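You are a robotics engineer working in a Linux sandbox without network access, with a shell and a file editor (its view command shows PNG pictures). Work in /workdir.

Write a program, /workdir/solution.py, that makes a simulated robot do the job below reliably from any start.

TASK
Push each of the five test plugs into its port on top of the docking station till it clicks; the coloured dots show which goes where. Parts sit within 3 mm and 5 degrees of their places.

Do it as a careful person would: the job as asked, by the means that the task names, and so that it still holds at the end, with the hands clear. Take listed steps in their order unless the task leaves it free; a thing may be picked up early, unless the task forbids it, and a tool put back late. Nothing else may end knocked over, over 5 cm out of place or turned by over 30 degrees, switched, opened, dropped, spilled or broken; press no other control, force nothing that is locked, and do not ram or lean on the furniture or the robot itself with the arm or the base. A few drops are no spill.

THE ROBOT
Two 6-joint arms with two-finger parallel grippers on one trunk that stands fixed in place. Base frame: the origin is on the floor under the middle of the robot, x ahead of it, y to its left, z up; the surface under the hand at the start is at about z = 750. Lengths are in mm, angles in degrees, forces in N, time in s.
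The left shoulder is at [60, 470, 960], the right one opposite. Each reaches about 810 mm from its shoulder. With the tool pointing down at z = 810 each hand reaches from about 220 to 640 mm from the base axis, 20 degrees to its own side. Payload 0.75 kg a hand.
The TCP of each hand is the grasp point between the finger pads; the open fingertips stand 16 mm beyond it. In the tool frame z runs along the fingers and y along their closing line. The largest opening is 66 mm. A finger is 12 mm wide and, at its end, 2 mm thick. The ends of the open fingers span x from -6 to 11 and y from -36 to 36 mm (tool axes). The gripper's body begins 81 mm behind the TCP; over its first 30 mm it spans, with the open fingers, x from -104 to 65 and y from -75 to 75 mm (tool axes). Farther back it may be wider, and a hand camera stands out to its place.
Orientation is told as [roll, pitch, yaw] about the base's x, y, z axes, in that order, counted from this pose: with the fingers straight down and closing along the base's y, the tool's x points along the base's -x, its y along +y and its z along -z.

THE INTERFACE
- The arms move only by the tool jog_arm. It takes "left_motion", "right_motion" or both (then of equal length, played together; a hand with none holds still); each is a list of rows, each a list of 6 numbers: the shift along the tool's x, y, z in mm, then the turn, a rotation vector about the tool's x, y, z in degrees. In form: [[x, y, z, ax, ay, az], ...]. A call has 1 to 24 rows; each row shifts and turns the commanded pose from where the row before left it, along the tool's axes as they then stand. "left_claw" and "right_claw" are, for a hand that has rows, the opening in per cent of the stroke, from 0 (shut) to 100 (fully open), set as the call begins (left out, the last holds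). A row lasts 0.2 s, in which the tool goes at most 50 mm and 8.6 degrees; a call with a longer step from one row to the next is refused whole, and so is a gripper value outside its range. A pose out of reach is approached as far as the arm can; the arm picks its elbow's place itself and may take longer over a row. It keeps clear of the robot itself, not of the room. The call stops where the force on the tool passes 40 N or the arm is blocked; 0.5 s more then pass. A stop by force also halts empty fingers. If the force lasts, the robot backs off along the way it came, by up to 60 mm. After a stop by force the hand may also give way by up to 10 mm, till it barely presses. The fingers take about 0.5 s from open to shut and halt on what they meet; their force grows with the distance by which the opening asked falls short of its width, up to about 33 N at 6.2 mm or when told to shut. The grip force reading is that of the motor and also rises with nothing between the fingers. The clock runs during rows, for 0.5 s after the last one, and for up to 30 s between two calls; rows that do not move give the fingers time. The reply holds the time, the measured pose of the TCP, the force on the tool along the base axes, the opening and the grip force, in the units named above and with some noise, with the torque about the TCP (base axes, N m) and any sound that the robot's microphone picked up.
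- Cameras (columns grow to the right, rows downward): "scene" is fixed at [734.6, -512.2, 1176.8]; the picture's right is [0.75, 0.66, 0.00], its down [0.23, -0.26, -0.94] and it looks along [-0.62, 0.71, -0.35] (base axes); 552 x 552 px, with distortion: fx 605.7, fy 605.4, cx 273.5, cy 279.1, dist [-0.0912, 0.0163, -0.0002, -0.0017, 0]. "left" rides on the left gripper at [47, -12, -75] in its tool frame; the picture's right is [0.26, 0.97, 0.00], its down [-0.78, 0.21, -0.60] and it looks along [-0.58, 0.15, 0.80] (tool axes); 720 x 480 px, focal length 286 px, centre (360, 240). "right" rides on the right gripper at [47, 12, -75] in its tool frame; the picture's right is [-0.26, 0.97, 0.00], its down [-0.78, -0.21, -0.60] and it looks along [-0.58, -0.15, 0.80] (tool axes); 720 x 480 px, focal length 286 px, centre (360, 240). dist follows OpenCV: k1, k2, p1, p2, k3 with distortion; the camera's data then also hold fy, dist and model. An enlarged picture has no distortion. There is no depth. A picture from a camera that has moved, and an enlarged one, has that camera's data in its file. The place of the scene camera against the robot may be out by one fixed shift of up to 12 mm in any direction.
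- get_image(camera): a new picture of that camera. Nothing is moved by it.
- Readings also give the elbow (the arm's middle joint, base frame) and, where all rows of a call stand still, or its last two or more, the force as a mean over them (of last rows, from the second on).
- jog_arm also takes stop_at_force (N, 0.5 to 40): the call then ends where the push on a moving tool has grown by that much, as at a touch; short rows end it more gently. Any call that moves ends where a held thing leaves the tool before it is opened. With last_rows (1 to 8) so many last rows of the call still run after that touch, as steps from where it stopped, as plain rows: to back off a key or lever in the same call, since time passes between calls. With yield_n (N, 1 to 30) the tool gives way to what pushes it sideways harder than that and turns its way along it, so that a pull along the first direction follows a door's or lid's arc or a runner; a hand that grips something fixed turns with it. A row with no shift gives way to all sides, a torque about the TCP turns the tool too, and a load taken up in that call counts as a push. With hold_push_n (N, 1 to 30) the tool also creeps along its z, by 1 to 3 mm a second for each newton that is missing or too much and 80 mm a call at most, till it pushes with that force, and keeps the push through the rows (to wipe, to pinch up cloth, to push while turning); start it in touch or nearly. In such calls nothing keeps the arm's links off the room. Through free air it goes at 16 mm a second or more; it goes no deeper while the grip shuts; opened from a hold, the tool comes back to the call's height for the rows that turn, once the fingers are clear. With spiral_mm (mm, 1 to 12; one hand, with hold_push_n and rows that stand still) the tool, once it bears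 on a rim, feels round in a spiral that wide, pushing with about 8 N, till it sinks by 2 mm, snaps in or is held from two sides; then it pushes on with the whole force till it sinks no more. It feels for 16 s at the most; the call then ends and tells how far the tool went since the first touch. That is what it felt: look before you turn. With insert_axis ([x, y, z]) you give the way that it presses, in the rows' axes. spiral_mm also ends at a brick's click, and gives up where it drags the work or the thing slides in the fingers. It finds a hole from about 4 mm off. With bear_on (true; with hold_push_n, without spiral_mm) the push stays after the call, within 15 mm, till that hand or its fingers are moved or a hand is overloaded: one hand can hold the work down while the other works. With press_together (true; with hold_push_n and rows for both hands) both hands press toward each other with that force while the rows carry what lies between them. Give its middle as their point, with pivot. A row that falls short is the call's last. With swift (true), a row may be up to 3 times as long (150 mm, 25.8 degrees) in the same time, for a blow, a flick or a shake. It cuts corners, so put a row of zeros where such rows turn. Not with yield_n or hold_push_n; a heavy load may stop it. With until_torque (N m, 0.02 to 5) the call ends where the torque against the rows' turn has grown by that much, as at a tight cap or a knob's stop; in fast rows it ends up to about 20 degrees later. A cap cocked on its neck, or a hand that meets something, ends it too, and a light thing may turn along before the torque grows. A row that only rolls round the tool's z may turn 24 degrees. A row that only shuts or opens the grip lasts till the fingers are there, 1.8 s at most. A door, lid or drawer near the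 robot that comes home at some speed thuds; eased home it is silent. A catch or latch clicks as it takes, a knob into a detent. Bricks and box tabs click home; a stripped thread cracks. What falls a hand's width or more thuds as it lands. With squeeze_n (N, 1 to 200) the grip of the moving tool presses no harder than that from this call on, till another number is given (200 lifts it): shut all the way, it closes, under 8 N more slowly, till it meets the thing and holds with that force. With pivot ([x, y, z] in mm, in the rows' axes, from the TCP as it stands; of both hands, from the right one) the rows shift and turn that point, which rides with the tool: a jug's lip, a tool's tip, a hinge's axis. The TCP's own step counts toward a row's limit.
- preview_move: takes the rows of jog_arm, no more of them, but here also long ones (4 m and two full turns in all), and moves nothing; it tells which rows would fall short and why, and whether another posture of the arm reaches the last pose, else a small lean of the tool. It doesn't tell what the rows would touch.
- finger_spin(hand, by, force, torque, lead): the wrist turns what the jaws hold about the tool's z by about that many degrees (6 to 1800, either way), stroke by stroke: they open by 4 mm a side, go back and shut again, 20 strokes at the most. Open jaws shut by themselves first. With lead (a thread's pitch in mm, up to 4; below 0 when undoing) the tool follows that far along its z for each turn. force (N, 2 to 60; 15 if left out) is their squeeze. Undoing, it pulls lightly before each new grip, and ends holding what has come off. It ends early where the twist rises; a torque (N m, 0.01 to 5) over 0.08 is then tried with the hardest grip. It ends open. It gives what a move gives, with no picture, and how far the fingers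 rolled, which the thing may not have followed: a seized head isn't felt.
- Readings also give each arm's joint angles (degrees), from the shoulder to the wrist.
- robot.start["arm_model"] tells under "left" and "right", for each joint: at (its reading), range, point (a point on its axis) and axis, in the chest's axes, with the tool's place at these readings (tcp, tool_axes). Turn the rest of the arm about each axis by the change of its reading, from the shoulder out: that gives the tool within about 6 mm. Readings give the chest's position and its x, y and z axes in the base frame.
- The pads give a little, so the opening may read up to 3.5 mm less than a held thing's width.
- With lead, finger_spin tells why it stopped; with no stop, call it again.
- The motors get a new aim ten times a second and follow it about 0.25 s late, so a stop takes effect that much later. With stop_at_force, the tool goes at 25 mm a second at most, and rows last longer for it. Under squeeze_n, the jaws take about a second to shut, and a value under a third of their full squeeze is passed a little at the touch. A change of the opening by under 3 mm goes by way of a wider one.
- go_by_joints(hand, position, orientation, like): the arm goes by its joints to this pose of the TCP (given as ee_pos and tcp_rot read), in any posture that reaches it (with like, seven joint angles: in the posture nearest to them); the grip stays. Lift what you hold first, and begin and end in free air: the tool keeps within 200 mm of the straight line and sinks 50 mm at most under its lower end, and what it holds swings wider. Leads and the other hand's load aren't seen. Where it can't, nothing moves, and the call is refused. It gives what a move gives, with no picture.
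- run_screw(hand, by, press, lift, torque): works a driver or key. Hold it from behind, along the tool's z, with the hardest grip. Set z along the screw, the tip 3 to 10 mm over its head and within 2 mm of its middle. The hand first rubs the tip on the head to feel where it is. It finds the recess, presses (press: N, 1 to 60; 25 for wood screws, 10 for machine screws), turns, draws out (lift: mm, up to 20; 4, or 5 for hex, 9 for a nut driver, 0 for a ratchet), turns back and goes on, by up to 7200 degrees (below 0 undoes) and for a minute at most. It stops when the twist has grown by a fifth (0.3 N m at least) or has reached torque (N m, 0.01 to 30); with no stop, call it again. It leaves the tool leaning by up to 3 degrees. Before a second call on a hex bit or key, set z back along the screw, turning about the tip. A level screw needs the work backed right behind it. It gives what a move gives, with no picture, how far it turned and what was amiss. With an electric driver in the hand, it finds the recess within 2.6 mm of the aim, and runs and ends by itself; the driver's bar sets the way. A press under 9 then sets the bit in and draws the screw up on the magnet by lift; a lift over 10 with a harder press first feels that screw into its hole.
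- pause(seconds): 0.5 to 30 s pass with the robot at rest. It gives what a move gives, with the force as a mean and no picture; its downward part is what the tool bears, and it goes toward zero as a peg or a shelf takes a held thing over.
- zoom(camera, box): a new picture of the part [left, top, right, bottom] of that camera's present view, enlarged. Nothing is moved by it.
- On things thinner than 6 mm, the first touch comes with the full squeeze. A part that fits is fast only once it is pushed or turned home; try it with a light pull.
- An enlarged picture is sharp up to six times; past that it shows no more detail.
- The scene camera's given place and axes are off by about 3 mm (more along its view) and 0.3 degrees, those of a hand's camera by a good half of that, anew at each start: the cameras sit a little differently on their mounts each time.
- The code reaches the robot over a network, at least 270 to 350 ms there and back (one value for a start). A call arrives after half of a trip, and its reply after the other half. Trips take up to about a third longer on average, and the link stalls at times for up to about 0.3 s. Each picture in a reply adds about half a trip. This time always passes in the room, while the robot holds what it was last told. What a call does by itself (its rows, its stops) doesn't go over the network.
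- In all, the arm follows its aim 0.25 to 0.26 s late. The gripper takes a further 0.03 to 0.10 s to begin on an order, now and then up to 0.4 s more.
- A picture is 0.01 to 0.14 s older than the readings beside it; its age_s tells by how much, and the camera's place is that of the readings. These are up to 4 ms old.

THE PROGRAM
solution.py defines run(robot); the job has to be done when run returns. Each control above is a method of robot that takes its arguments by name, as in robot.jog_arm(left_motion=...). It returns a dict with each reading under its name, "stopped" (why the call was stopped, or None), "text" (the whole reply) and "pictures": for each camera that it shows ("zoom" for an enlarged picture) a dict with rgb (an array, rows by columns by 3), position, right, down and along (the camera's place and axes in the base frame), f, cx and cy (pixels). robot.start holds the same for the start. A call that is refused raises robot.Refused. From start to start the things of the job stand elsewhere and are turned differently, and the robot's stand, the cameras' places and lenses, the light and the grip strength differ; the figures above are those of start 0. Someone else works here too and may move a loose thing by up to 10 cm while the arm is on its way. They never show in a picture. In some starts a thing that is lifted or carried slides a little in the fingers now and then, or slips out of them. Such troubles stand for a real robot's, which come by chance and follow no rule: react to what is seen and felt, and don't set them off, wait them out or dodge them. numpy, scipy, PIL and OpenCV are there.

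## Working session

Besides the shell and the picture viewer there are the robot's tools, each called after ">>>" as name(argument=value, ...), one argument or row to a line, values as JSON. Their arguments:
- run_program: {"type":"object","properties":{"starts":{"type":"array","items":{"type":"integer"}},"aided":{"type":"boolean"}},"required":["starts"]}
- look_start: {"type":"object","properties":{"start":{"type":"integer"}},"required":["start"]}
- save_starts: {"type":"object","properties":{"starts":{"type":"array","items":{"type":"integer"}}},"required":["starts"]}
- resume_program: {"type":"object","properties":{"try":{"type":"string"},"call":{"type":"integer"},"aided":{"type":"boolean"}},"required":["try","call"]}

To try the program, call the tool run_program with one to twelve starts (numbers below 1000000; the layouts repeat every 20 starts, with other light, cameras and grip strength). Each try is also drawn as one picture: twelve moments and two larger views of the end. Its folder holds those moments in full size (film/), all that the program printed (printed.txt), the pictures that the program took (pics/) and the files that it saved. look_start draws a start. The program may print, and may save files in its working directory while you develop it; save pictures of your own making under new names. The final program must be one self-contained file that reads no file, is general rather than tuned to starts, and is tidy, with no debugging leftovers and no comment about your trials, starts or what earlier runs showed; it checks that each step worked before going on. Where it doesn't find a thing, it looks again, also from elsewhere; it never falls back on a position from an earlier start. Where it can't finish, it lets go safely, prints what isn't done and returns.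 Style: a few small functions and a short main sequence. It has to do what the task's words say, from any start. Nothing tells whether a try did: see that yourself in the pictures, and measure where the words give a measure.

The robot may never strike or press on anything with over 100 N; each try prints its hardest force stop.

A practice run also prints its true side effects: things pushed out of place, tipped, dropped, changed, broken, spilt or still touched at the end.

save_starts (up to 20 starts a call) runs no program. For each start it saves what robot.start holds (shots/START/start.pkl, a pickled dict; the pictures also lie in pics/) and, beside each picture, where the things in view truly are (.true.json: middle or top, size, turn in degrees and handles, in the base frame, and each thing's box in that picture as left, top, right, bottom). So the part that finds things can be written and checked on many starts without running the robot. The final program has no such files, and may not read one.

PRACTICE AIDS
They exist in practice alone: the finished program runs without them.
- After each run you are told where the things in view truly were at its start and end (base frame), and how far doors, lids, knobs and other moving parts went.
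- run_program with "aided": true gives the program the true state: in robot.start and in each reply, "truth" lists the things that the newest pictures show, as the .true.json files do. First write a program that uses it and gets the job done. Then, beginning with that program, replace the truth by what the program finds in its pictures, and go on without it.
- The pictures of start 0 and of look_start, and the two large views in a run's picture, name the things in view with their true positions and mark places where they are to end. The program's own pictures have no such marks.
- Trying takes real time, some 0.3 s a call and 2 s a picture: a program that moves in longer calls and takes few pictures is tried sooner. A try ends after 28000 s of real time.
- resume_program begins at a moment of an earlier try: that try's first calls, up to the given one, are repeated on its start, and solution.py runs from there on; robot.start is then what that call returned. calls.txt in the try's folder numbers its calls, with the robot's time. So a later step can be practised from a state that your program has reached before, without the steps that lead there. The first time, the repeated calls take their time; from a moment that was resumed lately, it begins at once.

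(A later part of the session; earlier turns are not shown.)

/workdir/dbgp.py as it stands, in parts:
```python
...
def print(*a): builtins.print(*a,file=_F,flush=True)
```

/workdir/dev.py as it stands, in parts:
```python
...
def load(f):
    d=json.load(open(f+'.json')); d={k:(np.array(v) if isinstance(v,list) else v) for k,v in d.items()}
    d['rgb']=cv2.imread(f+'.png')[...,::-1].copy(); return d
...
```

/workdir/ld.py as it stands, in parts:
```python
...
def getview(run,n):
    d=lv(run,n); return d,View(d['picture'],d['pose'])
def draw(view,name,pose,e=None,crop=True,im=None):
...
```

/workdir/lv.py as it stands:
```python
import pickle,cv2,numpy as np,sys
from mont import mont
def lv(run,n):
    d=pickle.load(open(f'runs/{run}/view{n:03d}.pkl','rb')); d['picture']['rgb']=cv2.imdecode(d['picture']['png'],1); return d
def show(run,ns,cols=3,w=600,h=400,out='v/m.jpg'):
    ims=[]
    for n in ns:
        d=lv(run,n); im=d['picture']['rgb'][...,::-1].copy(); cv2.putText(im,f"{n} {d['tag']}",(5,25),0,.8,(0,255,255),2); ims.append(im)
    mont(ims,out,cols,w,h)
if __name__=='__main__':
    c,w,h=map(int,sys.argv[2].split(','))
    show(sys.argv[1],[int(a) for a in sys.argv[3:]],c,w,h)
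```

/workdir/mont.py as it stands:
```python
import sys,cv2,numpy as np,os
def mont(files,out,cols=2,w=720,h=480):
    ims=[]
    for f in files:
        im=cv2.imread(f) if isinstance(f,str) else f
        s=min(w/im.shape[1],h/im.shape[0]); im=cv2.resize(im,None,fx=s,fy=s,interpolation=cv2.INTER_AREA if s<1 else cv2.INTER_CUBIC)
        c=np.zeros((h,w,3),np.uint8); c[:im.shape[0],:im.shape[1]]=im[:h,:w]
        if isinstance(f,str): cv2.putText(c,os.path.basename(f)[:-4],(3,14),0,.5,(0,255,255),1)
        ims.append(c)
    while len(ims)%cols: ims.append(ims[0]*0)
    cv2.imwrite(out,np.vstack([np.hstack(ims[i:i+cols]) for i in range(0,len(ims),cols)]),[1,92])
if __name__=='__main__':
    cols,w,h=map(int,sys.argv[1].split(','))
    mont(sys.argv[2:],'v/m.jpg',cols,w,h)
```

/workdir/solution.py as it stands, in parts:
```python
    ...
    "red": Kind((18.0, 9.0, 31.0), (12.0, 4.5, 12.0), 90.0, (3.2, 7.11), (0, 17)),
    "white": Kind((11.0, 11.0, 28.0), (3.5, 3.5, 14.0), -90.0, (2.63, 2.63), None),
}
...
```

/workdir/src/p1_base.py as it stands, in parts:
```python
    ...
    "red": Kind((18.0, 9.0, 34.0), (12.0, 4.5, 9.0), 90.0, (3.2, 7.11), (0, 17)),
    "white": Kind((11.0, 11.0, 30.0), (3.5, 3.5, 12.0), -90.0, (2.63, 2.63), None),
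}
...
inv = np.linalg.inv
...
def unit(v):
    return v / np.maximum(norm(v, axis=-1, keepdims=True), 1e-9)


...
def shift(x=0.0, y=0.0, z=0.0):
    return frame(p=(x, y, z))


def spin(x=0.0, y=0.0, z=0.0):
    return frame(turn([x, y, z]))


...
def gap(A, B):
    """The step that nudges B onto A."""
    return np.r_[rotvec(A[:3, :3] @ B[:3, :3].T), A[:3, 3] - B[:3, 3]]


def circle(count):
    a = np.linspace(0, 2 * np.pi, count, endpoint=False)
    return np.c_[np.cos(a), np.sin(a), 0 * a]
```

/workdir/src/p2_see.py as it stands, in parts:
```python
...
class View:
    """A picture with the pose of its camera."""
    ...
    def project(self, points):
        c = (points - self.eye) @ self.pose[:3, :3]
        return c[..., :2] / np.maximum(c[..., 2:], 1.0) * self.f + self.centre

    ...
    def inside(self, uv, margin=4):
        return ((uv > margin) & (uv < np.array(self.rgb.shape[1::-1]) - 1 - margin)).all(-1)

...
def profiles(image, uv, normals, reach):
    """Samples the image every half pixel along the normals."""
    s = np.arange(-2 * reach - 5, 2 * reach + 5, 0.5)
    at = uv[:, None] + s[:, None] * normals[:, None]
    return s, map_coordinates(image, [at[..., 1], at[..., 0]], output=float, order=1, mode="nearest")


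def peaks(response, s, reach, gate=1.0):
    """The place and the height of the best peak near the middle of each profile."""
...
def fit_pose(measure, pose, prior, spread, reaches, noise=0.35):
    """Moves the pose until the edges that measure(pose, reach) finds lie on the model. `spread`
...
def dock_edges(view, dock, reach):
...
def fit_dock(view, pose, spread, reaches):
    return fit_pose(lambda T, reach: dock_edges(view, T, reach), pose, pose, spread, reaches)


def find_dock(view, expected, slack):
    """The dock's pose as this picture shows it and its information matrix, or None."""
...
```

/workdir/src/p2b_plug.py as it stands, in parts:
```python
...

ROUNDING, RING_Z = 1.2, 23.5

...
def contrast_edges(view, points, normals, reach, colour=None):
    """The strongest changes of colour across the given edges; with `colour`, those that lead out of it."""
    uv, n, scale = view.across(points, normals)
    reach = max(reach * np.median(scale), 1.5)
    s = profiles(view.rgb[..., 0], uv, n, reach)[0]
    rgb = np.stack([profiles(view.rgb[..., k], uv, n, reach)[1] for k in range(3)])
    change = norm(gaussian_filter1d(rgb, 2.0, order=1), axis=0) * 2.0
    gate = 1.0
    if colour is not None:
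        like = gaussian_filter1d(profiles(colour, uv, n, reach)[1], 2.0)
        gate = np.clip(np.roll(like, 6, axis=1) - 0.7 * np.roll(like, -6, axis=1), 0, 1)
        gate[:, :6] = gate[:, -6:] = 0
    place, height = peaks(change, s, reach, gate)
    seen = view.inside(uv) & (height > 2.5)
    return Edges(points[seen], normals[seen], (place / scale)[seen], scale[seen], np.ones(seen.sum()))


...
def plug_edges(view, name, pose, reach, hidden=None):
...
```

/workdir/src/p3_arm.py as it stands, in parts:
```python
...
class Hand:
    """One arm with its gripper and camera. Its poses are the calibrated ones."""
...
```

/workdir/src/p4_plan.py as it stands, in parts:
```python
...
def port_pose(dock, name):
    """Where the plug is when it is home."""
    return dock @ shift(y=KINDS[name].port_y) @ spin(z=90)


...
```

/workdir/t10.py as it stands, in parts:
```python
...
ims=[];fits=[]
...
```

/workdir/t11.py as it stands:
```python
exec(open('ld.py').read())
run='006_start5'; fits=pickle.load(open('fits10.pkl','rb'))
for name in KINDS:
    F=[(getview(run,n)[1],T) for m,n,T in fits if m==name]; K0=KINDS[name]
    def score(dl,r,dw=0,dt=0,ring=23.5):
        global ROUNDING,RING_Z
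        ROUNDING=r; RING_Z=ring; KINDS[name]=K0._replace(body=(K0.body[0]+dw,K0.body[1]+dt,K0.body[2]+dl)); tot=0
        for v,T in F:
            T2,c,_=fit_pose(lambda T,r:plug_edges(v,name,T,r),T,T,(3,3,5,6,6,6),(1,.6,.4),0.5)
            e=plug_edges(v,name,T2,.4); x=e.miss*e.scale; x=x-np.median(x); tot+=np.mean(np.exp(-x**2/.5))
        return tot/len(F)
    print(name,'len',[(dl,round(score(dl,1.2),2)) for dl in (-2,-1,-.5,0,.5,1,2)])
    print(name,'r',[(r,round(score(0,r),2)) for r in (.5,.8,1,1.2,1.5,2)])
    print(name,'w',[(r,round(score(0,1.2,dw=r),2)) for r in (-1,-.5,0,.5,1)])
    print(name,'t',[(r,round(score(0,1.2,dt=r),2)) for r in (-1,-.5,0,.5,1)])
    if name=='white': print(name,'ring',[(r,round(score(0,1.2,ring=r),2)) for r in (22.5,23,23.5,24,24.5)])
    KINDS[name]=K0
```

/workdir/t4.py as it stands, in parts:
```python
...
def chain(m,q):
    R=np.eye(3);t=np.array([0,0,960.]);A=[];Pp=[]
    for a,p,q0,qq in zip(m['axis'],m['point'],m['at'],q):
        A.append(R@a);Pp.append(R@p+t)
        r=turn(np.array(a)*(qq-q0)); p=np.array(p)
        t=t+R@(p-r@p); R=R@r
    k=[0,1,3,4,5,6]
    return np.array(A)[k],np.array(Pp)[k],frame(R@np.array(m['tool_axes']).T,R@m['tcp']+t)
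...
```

View /workdir/v/m.jpg

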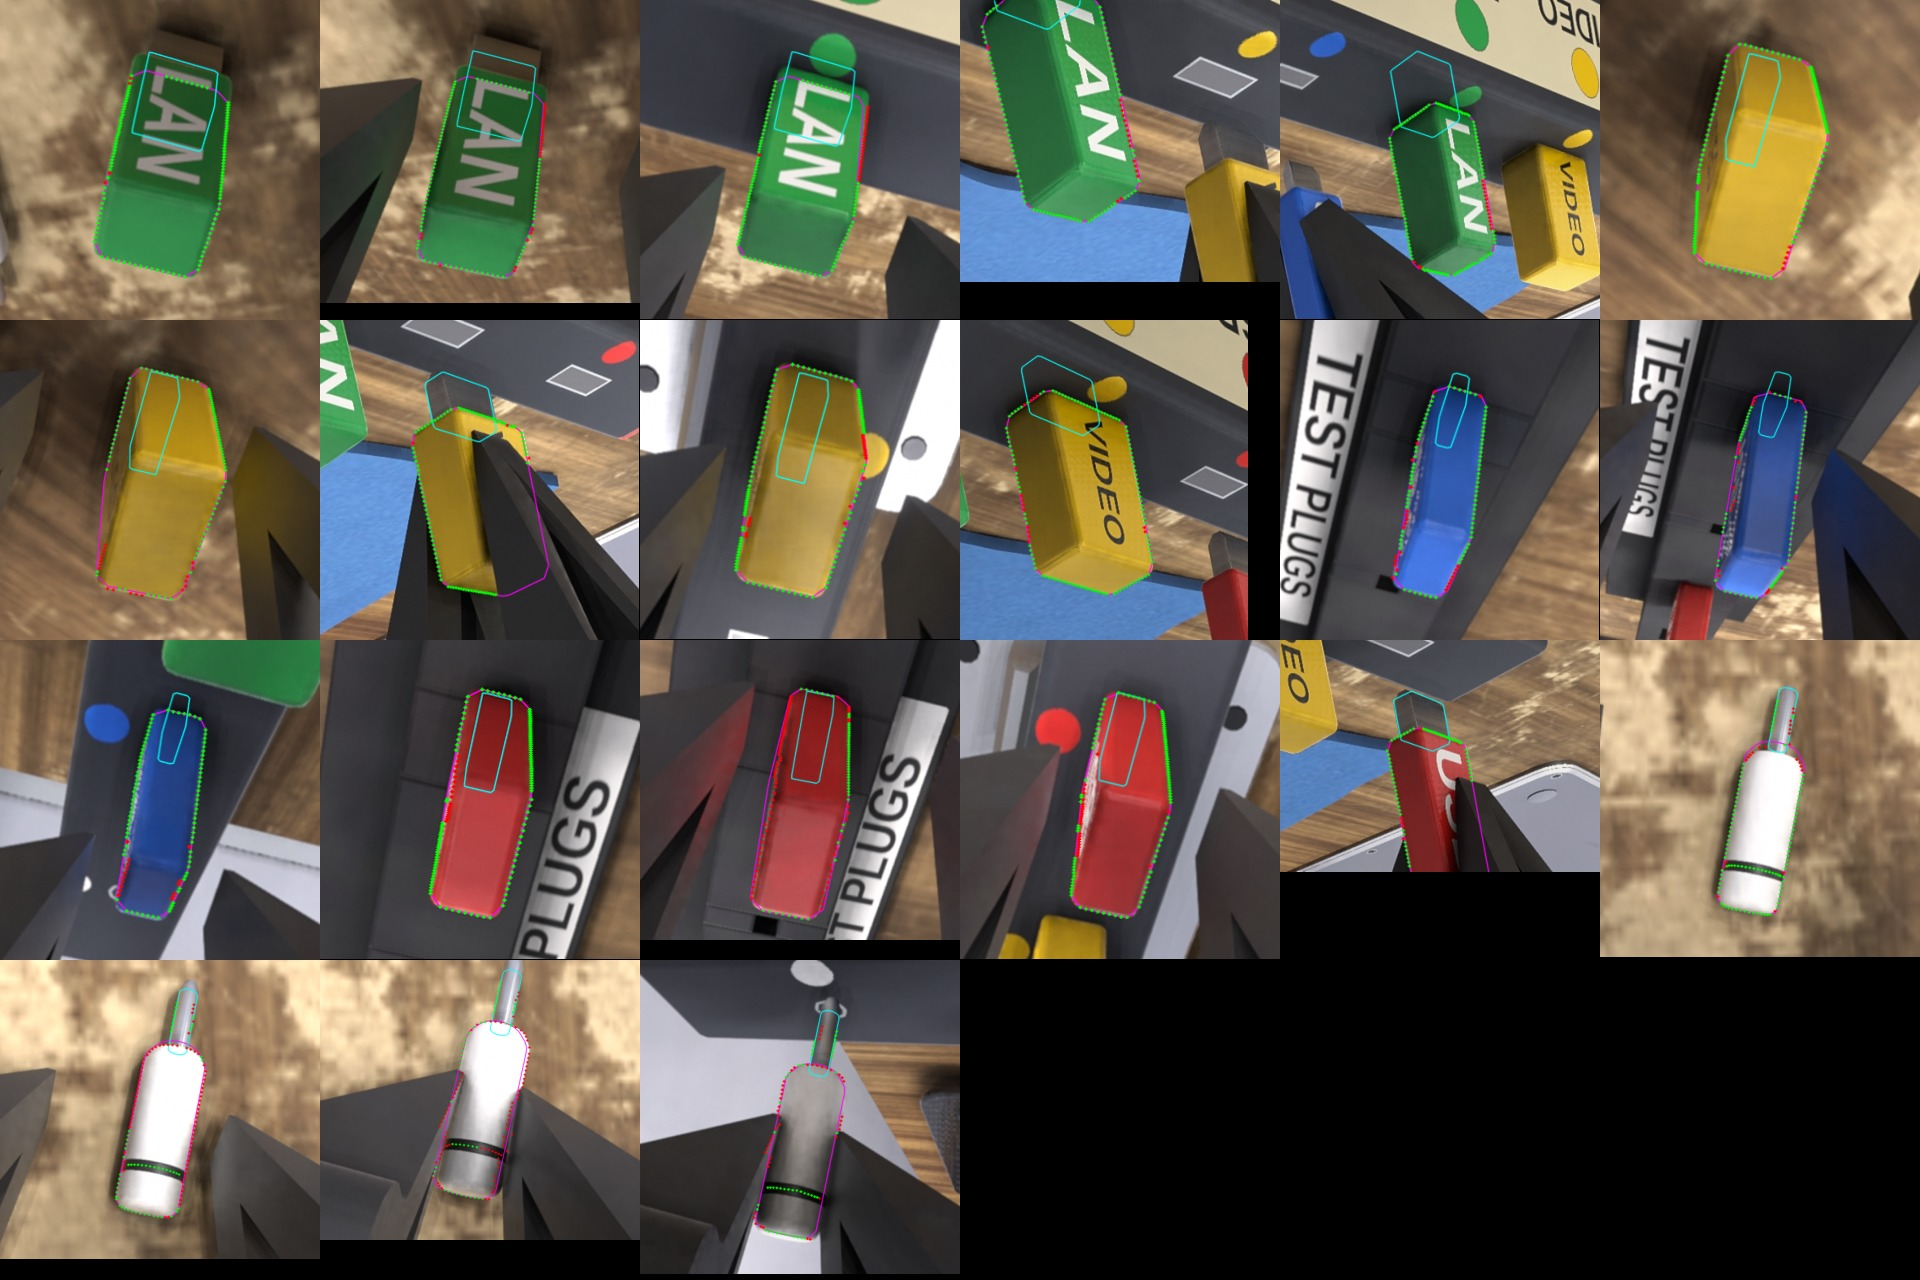

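```bash
cd /workdir; python3 - <<'EOF'
s=open('src/p2b_plug.py').read()
s=s.replace('''    gate = 1.0
    if colour is not None:
        like = gaussian_filter1d(profiles(colour, uv, n, reach)[1], 2.0)
        gate = np.clip(np.roll(like, 6, axis=1) - 0.7 * np.roll(like, -6, axis=1), 0, 1)
        gate[:, :6] = gate[:, -6:] = 0
    place, height = peaks(change, s, reach, gate)
    seen = view.inside(uv) & (height > 2.5)
''','''    gate = 1 / (change + 10)
    if colour is not None:
        like = gaussian_filter1d(profiles(colour, uv, n, reach)[1], 2.0)
        gate *= np.clip(np.roll(like, 6, axis=1) - np.roll(like, -6, axis=1), 0, 1)
    gate[:, :6] = gate[:, -6:] = 0
    place, height = peaks(change, s, reach, gate)
    seen = view.inside(uv) & (height > (0.3 if colour is None else 0.1))
''')
open('src/p2b_plug.py','w').write(s)
s=open('src/p1_base.py').read()
s=s.replace("(11.0, 11.0, 30.0), (3.5, 3.5, 12.0)","(11.0, 11.0, 28.0), (3.5, 3.5, 14.0)")
open('src/p1_base.py','w').write(s)
EOF
sed -i 's/RING_Z = 1.2, 23.5/RING_Z = 1.2, 22.0/' src/p2b_plug.py
python3 t10.py >/dev/null; sed -i 's/ring=23.5/ring=22/; s/(22.5,23,23.5,24,24.5)/(21,21.5,22,22.5,23)/' t11.py; python3 t11.py | sed 's/np.float64//g'
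python3 - <<'EOF'
exec(open('ld.py').read())
fits=pickle.load(open('fits10.pkl','rb')); ims=[]
for name,n,T in fits:
    if n in (43,44,47,8):
        d,v=getview('006_start5',n); im=draw(v,name,T,plug_edges(v,name,T,.5)); w=im.shape[1]; ims.append(im[:,w//5:-w//5])
mont(ims,'v/m.jpg',4,480,800)
EOF
```

```text
green len [(-2, (0.66)), (-1, (0.66)), (-0.5, (0.69)), (0, (0.68)), (0.5, (0.67)), (1, (0.68)), (2, (0.73))]
green r [(0.5, (0.69)), (0.8, (0.71)), (1, (0.7)), (1.2, (0.68)), (1.5, (0.68)), (2, (0.63))]
green w [(-1, (0.68)), (-0.5, (0.73)), (0, (0.68)), (0.5, (0.68)), (1, (0.62))]
green t [(-1, (0.65)), (-0.5, (0.67)), (0, (0.68)), (0.5, (0.66)), (1, (0.7))]
yellow len [(-2, (0.69)), (-1, (0.72)), (-0.5, (0.74)), (0, (0.76)), (0.5, (0.75)), (1, (0.74)), (2, (0.7))]
yellow r [(0.5, (0.73)), (0.8, (0.77)), (1, (0.76)), (1.2, (0.76)), (1.5, (0.75)), (2, (0.74))]
yellow w [(-1, (0.69)), (-0.5, (0.72)), (0, (0.76)), (0.5, (0.73)), (1, (0.68))]
yellow t [(-1, (0.6)), (-0.5, (0.67)), (0, (0.76)), (0.5, (0.66)), (1, (0.59))]
blue len [(-2, (0.45)), (-1, (0.54)), (-0.5, (0.55)), (0, (0.57)), (0.5, (0.62)), (1, (0.61)), (2, (0.6))]
blue r [(0.5, (0.65)), (0.8, (0.58)), (1, (0.58)), (1.2, (0.57)), (1.5, (0.6)), (2, (0.6))]
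blue w [(-1, (0.58)), (-0.5, (0.55)), (0, (0.57)), (0.5, (0.63)), (1, (0.66))]
blue t [(-1, (0.62)), (-0.5, (0.66)), (0, (0.57)), (0.5, (0.54)), (1, (0.5))]
red len [(-2, (0.64)), (-1, (0.69)), (-0.5, (0.69)), (0, (0.69)), (0.5, (0.7)), (1, (0.68)), (2, (0.7))]
red r [(0.5, (0.6)), (0.8, (0.66)), (1, (0.66)), (1.2, (0.69)), (1.5, (0.68)), (2, (0.71))]
red w [(-1, (0.66)), (-0.5, (0.72)), (0, (0.69)), (0.5, (0.71)), (1, (0.64))]
red t [(-1, (0.61)), (-0.5, (0.69)), (0, (0.69)), (0.5, (0.68)), (1, (0.56))]
white len [(-2, (0.48)), (-1, (0.34)), (-0.5, (0.37)), (0, (0.46)), (0.5, (0.53)), (1, (0.49)), (2, (0.31))]
white r [(0.5, (0.49)), (0.8, (0.48)), (1, (0.45)), (1.2, (0.46)), (1.5, (0.41)), (2, (0.35))]
white w [(-1, (0.44)), (-0.5, (0.43)), (0, (0.46)), (0.5, (0.29)), (1, (0.46))]
white t [(-1, (0.46)), (-0.5, (0.46)), (0, (0.46)), (0.5, (0.46)), (1, (0.46))]
white ring [(21, (0.48)), (21.5, (0.48)), (22, (0.46)), (22.5, (0.41)), (23, (0.37))]
```

View /workdir/v/m.jpg

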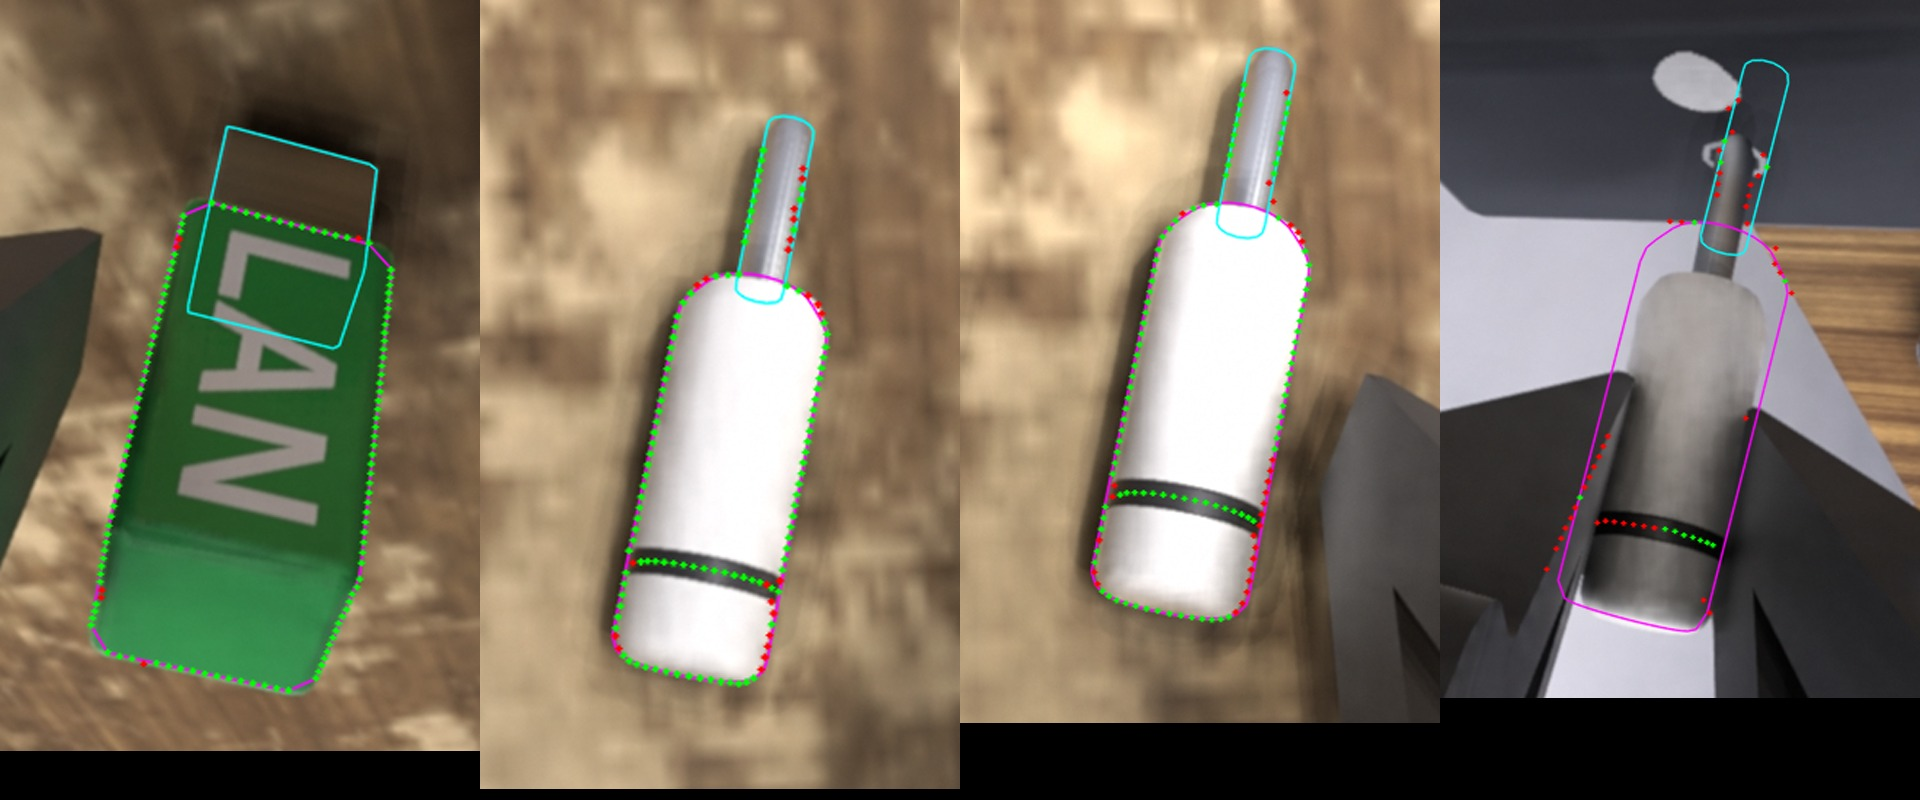

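```bash
cd /workdir; cat > t12.py <<'EOF'
exec(open('ld.py').read())
run='006_start5'; ims=[]
for n,names in ((15,['green']),(21,['green']),(24,['yellow']),(30,['green','yellow']),(33,['blue']),(39,['yellow']),(42,['red']),(47,[]),(51,[])):
    d,v=getview(run,n); t=[t for t in d['truth'] if 'dock' in t['name']][0]
    D0=shift(t['centre'][0]+4,t['centre'][1],836)@spin(z=t['yaw']+90-1)
    best=max((fit_dock(v,shift(dx,dy)@D0,(1,1,2,4,4,3),(3,2,1,.5,.4)) for dx in (-3,0,3) for dy in (-3,0,3)),key=lambda f:f[1]); D=best[0]
    print(n,'dock',best[1],gap(D,D0),np.sqrt(np.diag(inv(best[2]))))
    im=v.rgb[...,::-1].copy()
    e=dock_edges(v,D,.5)
    for p,ok in zip(v.project(e.points+e.normals*e.miss[:,None]),abs(e.miss*e.scale)<1): cv2.circle(im,tuple(np.round(p*16).astype(int)),20,(0,255,0) if ok else (0,0,255),-1,cv2.LINE_AA,4)
    for name in names:
        P=port_pose(D,name)
        T,cnt,info=fit_pose(lambda T,r:plug_edges(v,name,T,r),P,P,(3,3,5,6,6,6),(2,1.5,1,.6,.4,.4),0.5)
        g=gap(T,P); print('   ',name,cnt,g,'along ray %.1f'%(g[3:]@unit(P[:3,3]-v.eye)))
        draw(v,name,P,None,False,im)
    ims.append(im)
mont(ims,'v/m.jpg',3,640,427)
EOF
python3 t12.py
```

```text
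15 dock 114 [ 0.46 -0.56  0.12  2.03  0.68  1.89] [0.09 0.09 0.07 0.04 0.02 0.05]
    green 117 [-0.71  0.7  -1.12 -0.56 -0.32  0.64] along ray -0.9
21 dock 87 [-0.49  0.08 -0.28  2.97 -1.63 -2.93] [0.11 0.18 0.14 0.67 0.82 0.57]
    green 98 [-0.72  0.29 -0.53 -0.27 -0.17  0.41] along ray -0.5
24 dock 51 [ 0.45  0.01 -0.28 -0.12  1.13  1.46] [0.51 0.53 0.18 0.3  0.27 1.13]
    yellow 120 [-0.39  0.31  0.    0.27 -1.27  3.23] along ray -3.5
30 dock 24 [ 1.36  0.31 -0.62  2.63 -3.13 -0.26] [0.32 0.56 0.39 1.54 2.33 1.21]
    green 27 [-0.55 -0.38 -4.56  2.47  3.5   0.55] along ray 3.6
    yellow 14 [ 0.27  0.58 -2.87  0.75  0.67  0.01] along ray 0.9
33 dock 31 [-0.52  0.37  0.67 -0.25 -0.75  2.28] [0.46 0.53 0.11 0.12 0.94 1.32]
    blue 80 [ 0.98 -1.95  0.6  -0.21  2.05  3.02] along ray -3.6
39 dock 18 [-1.88  0.18 -3.6  -3.48  8.61 -2.2 ] [0.46 0.56 0.54 1.78 1.87 1.58]
    yellow 0 [0. 0. 0. 0. 0. 0.] along ray 0.0
42 dock 33 [-0.69 -0.15 -0.07 -2.54 -1.47  2.02] [0.61 0.92 0.1  0.14 0.41 0.26]
    red 100 [-0.74 -0.29  0.74 -0.21  0.91  3.5 ] along ray -3.6
47 dock 25 [-1.84 -0.76  1.4   2.27  3.32  0.03] [0.28 0.56 0.47 0.78 0.42 0.5 ]
51 dock 0 [ 0.  0.  0. -3. -3.  0.] [1. 1. 2. 4. 4. 3.]
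```

View /workdir/v/m.jpg

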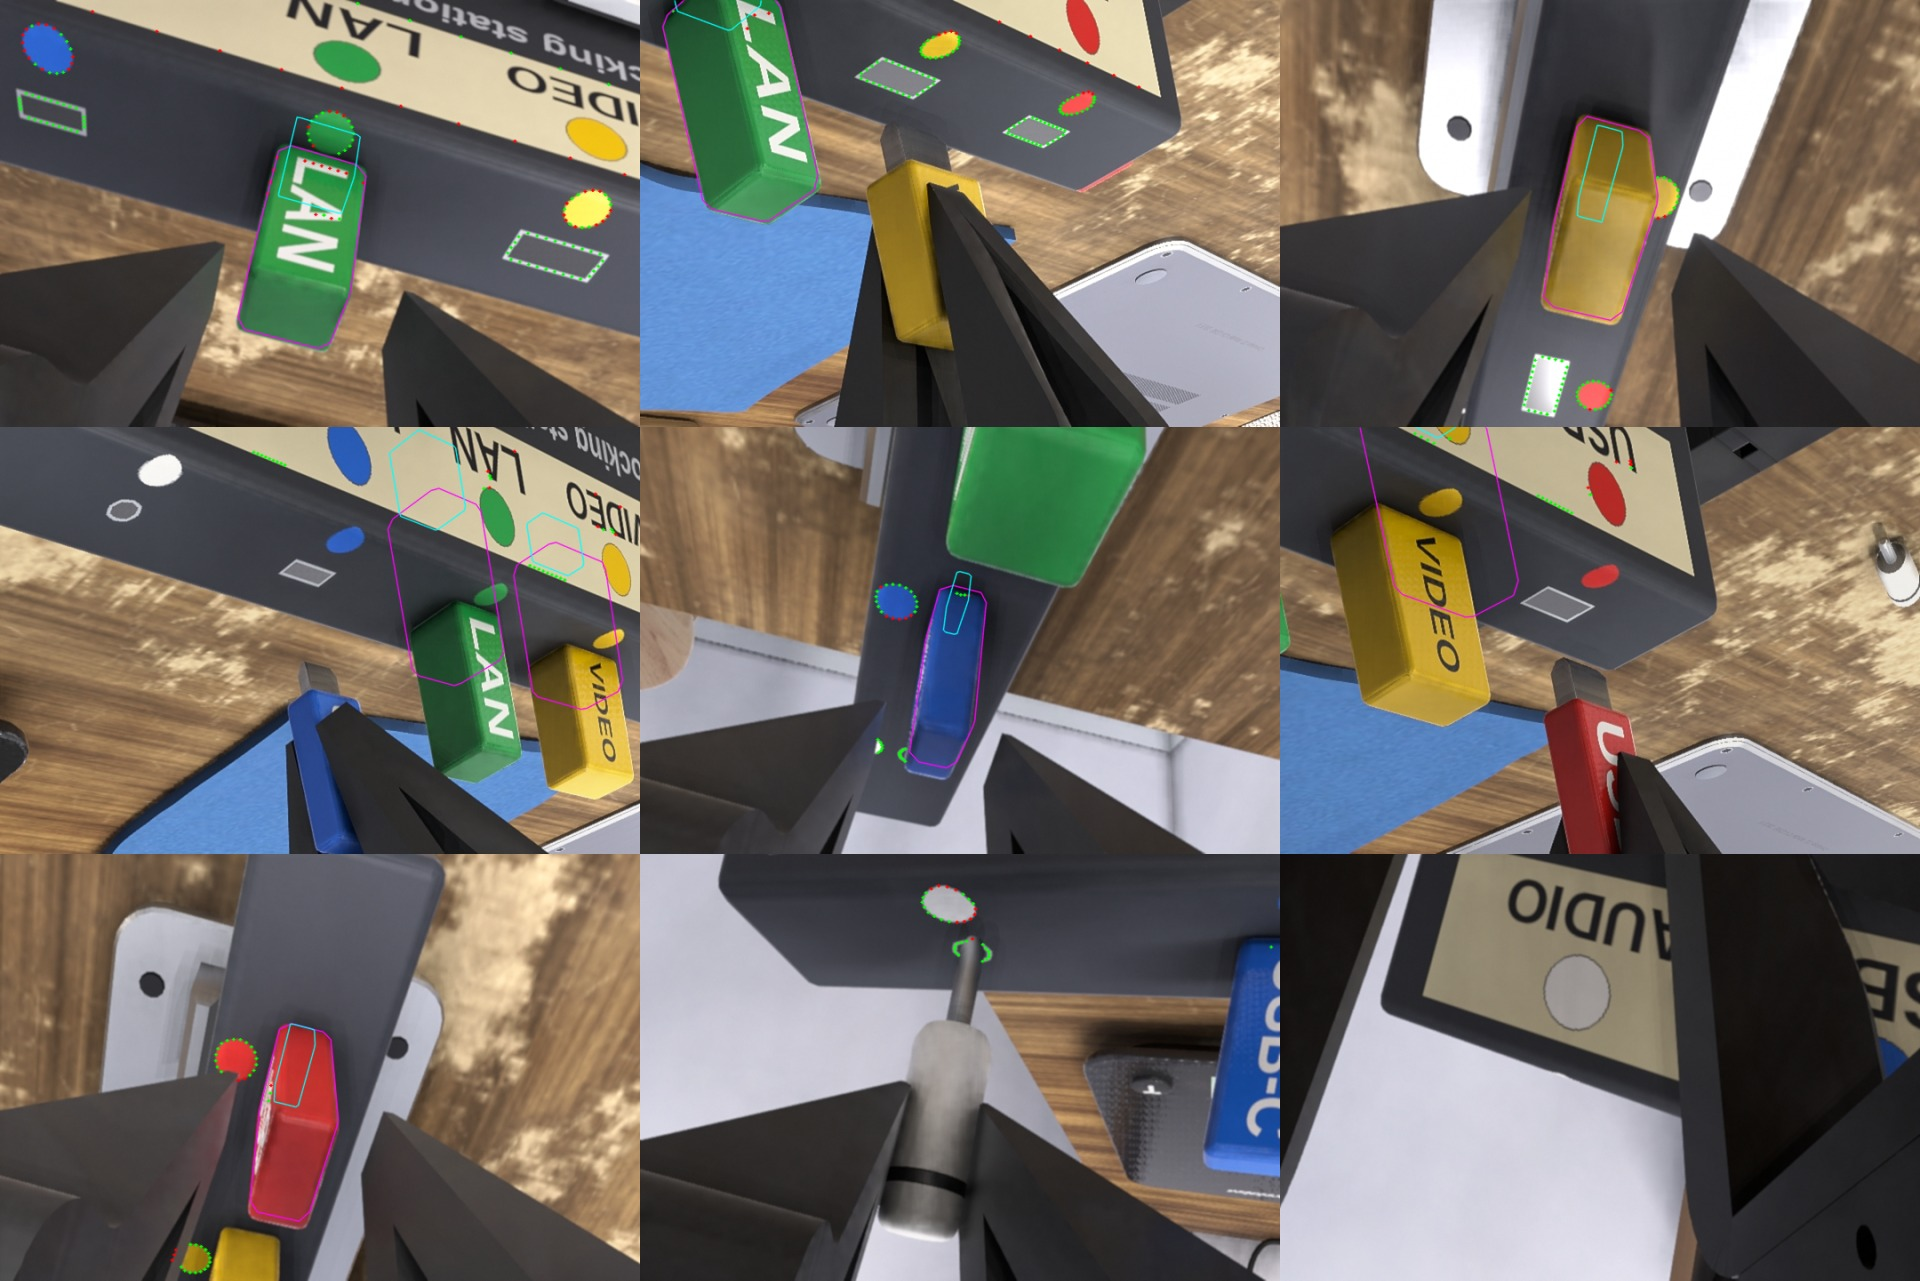

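```bash
cd /workdir; sed -n '1,31p;70,73p;124,127p;188,190p;255,258p' runs/006_start5/dbg.txt | cut -c1-330; cat > t13.py <<'EOF'
exec(open('ld.py').read())
run='006_start5'
for n in (0,1,2,3,4,5,6,10,12,19,21,28,30,37,39,46):
    d,v=getview(run,n); t=[t for t in (d['truth'] or lv(run,10)['truth']) if 'dock' in t['name']][0]
    D0=shift(t['centre'][0]+4,t['centre'][1],836)@spin(z=t['yaw']+90-1)
    f=find_dock(v,D0,60)
    print(n,d['hand'],d['q'],f and gap(f[0],D0), f and np.sqrt(np.diag(inv(f[1]))))
EOF
python3 t13.py
```

```text
   2.2       jog l 7  [ 330.5   399.91 1018.4 ] F [ 2.2 -0.9  4.6] w 65.9  
   5.0       jog r 10  [ 399.92 -118.43 1001.8 ] F [11.1 12.3  2.8] w 66.0  
   5.0    [view 0 right f=285]
   5.0 dock right [ -4.31  -3.89  -0.11 -23.95  65.69 -16.67]
   5.0 calibrated [array([0., 0., 0., 0., 0., 0., 0., 0., 0.]), array([ 0.  , -0.46, -1.08,  4.67,  0.21,  0.04,  0.  ,  0.01, -0.08])] [358.41 -28.1  835.94] [ 0.    0.   -0.18] cost 2.13 1
   9.0       jog r 6  [358.83 -27.81 943.93] F [ -8.4 -13.8  -2. ] w 66.0  
   9.0    [view 1 right f=285]
   9.0 dock right [ 0.34 -1.88  0.3  -3.46 -0.73  2.78]
   9.0 calibrated [array([0., 0., 0., 0., 0., 0., 0., 0., 0.]), array([-0.01,  0.26, -1.91,  5.53,  1.28, -2.03, -0.04,  0.12, -0.16])] [349.8  -27.96 835.96] [0.  0.  2.1] cost 4.42 2
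  14.9       jog r 17  [320.07 -44.81 926.68] F [ 5.8  9.6 -2.3] w 66.0  
  14.9    [view 2 right f=285]
  14.9 dock right [-0.06 -1.62  0.11  1.77  1.65  2.51]
  14.9 calibrated [array([0., 0., 0., 0., 0., 0., 0., 0., 0.]), array([-0.02, -0.11, -1.22,  6.05,  1.51, -0.4 , -0.83,  0.75, -0.14])] [346.45 -28.87 836.16] [0.   0.   0.52] cost 8.02 3
  21.3       jog r 19  [326.28 -78.72 934.44] F [ 1.5  1.8 -4.1] w 66.0  
  21.3    [view 3 right f=285]
  21.3 dock right [ 0.24 -0.09 -0.    1.35  1.13  1.2 ]
  21.3 calibrated [array([0., 0., 0., 0., 0., 0., 0., 0., 0.]), array([-0.03, -0.41, -0.64,  6.05,  1.28, -0.4 , -1.48, -0.22, -0.38])] [346.44 -30.97 836.1 ] [0.   0.   0.49] cost 9.36 4
  27.8       jog r 20  [ 330.28 -399.24 1020.81] F [8.4 3.5 0.2] w 66.0  
  33.5       jog l 24  [345.45  -3.18 936.7 ] F [-9.6 17.9 -2.8] w 65.9  
  34.6       jog l 1  [345.15  -5.18 934.9 ] F [-10.8  18.   -3.9] w 65.9  
  34.6    [view 4 left f=285]
  34.6 dock left [ 1.01  3.73  2.01 12.9  -3.85 -7.4 ]
  34.6 calibrated [array([ 0.94, -0.54, -0.07, -2.49, -2.19, -3.71,  0.4 ,  0.18,  0.07]), array([-2.69, -0.43, -0.61,  6.02,  1.28, -0.4 , -1.54, -0.29, -0.42])] [366.6  -44.95 836.16] [ 0.    0.   -2.16] cost 15.96 5
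  41.1       jog l 17  [338.94  -5.64 922.7 ] F [  7.7 -12.7  -1.8] w 65.9  
  41.1    [view 5 left f=285]
  41.1 dock left [ 0.44 -1.23  0.63  3.2   0.56 -0.29]
  41.1 calibrated [array([ 1.49, -1.19,  1.02, -2.6 , -2.48, -2.06, -0.87,  0.64,  0.24]), array([-2.36, -0.62, -0.24,  6.02,  1.1 , -1.19, -1.72, -0.21, -0.62])] [363.51 -44.22 836.06] [ 0.    0.   -1.02] cost 23.34 6
  47.8       jog l 19  [343.31  31.23 936.56] F [-0.7  0.4 -6. ] w 65.9  
  47.8    [view 6 left f=285]
  47.8 dock left [ 0.23  0.01  0.19 -0.75 -0.07 -1.01]
  47.8 calibrated [array([ 1.4 , -1.08,  0.81, -2.56, -2.42, -2.2 , -0.88,  0.09,  0.17]), array([-2.46, -0.66, -0.18,  6.02,  1.08, -1.3 , -1.74, -0.2 , -0.64])] [364.15 -44.92 836.06] [ 0.  0. -1.] cost 24.3 7
 104.2       jog r 24  [ 429.6  -381.08 1095.98] F [6.9 5.8 0.6] w 66.0  
 109.7       jog r 23  [ 245.68 -209.52  982.35] F [ 3.1  7.9 -1.6] w 66.0  
 109.7    [view 12 right f=1651]
 115.9       jog r 24  [ 416.16 -418.93 1057.57] F [-5.9 -4.6 -4. ] w 66.0  
 180.6       jog r 24  [ 443.62 -346.07 1091.03] F [5.8 5.8 1.2] w 66.0  
 185.8       jog r 22  [ 258.6  -168.65  975.48] F [ 0.4  9.7 -2.4] w 66.0  
 185.8    [view 21 right f=1631]
 192.1       jog r 24  [ 429.78 -402.91 1058.71] F [-5.6 -3.9 -3. ] w 66.0  
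 264.1       jog r 22  [ 245.02 -245.76  991.06] F [4.5 4.9 1. ] w 66.0  
 264.1    [view 30 right f=1557]
 270.6       jog r 24  [ 411.16 -425.85 1081.81] F [-4.7 -3.2 -2.5] w 66.0  
 343.0       jog r 24  [ 452.28 -319.63 1090.16] F [1.9 0.5 3.2] w 66.0  
 348.3       jog r 22  [ 263.04 -129.14  973.36] F [1.9 0.5 2.3] w 66.0  
 348.3    [view 39 right f=1651]
 354.6       jog r 24  [ 446.17 -386.37 1062.59] F [-0.9  1.  -4.7] w 66.0  
0 right [45.89 27.53 61.99  0.17 91.15 45.12] [ -4.35  -3.85   0.89  12.05  -9.31 -16.67] [0.28 1.82 0.14 0.05 0.07 0.41]
1 right [56.01 38.55 56.17 -4.8  85.83 49.89] [ 0.33 -2.37  1.12 -9.06 16.17  2.77] [0.13 1.09 0.04 0.04 0.07 0.16]
2 right [ 58.73  14.23 104.12  -5.99  32.78   2.52] [ -0.11  -1.64   3.21 -12.43  18.68   2.48] [0.18 0.24 0.11 0.19 0.16 0.32]
3 right [ 55.55  13.61 100.43  -5.51  45.65  79.86] [  0.24  -0.1    1.52 -16.2   17.26   1.37] [0.22 0.24 0.09 0.08 0.07 0.17]
4 left [59.24 45.8  42.68 -0.61 92.28 50.01] [ 1.06  3.71  3.5  -4.66 10.18 -7.31] [0.14 0.23 0.05 0.06 0.07 0.15]
5 left [58.65 24.43 88.49  2.52 40.54  4.03] [ 0.46 -1.24 -0.52  5.8   0.6  -0.13] [0.11 0.24 0.07 0.1  0.08 0.16]
6 left [55.63 23.12 85.    2.75 54.31 81.74] [ 0.23  0.01  0.17 -1.24  0.71 -0.95] [0.25 0.26 0.11 0.09 0.07 0.21]
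10 left [ 64.23  50.09  47.2  -16.02  77.31  70.31] [ 0.34 -0.35  0.06  1.73  0.96  2.25] [0.06 0.14 0.04 0.04 0.05 0.06]
12 right [  57.69  -30.35  154.64 -168.36    2.37  164.03] [-0.4  -0.01 -0.18  6.61 -2.03 -4.05] [0.1  0.17 0.13 0.69 0.88 0.56]
19 left [ 55.67  48.69  49.14   2.62  84.78 148.31] None None
21 right [  60.44  -19.42  149.02 -172.56    8.33  168.81] [-0.45  0.07 -0.23  3.23 -1.31 -3.15] [0.12 0.18 0.14 0.72 0.87 0.61]
28 left [ 54.75  47.3   56.14  23.47  55.1  -41.73] None None
30 right [  53.09  -40.04  159.64 -176.96    0.66  171.36] [ 2.12 -0.82 -0.41 10.78  7.95 15.13] [0.08 0.18 0.11 0.37 0.52 0.26]
37 left [ 53.06  39.5   65.07   2.76  78.34 -34.47] None None
39 right [  62.52  -11.87  142.37 -176.99    8.27  171.47] [ 1.78 -1.35  0.31  9.04  7.32  9.58] [0.19 0.27 0.2  1.16 1.35 0.94]
46 left [ 71.24  49.11  61.82 -48.94  42.88  75.81] None None
```

```bash
cd /workdir; cat > t14.py <<'EOF'
exec(open('ld.py').read())
class Rb: pass
ims=[]
for s in (0,3,7,15):
    r=Rb(); r.start=pickle.load(open(f'shots/{s}/start.pkl','rb'))
    for nm in ('left','right'):
        h=Hand(r,nm); v=View(r.start['pictures'][nm],h.mount)
        if s==0: print(nm,h.mount,h.chain.limits.T)
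        im=v.rgb[...,::-1].copy(); im=(255*(im/255.)**.7).astype(np.uint8)
        for y in (-33,33):
            u=v.project(np.array([5.5,y,16.])); x0,y0=(u-[60,30]).astype(int)
            c=cv2.resize(im[y0:y0+100,x0:x0+120],None,fx=4,fy=4,interpolation=cv2.INTER_CUBIC)
            for p in ([5.5,y,16.],[-5.5,y,16.],[11,y,0.]):
                cv2.circle(c,tuple(((v.project(np.array(p))-[x0,y0]+.5)*4).astype(int)),3,(0,0,255),-1)
            ims.append(c)
mont(ims,'v/m.jpg',4,480,400)
EOF
python3 t14.py
```

```text
left [[  0.26  -0.78  -0.58  47.53]
 [  0.97   0.2    0.15 -12.44]
 [ -0.    -0.6    0.8  -75.28]
 [  0.     0.     0.     1.  ]] [[-175. -104.    2. -175. -105. -175.]
 [ 175.   70.  178.  175.  126.  175.]]
right [[ -0.26  -0.77  -0.58  47.96]
 [  0.97  -0.21  -0.15  12.18]
 [ -0.    -0.6    0.8  -75.54]
 [  0.     0.     0.     1.  ]] [[-175. -104.    2. -175. -105. -175.]
 [ 175.   70.  178.  175.  126.  175.]]
```

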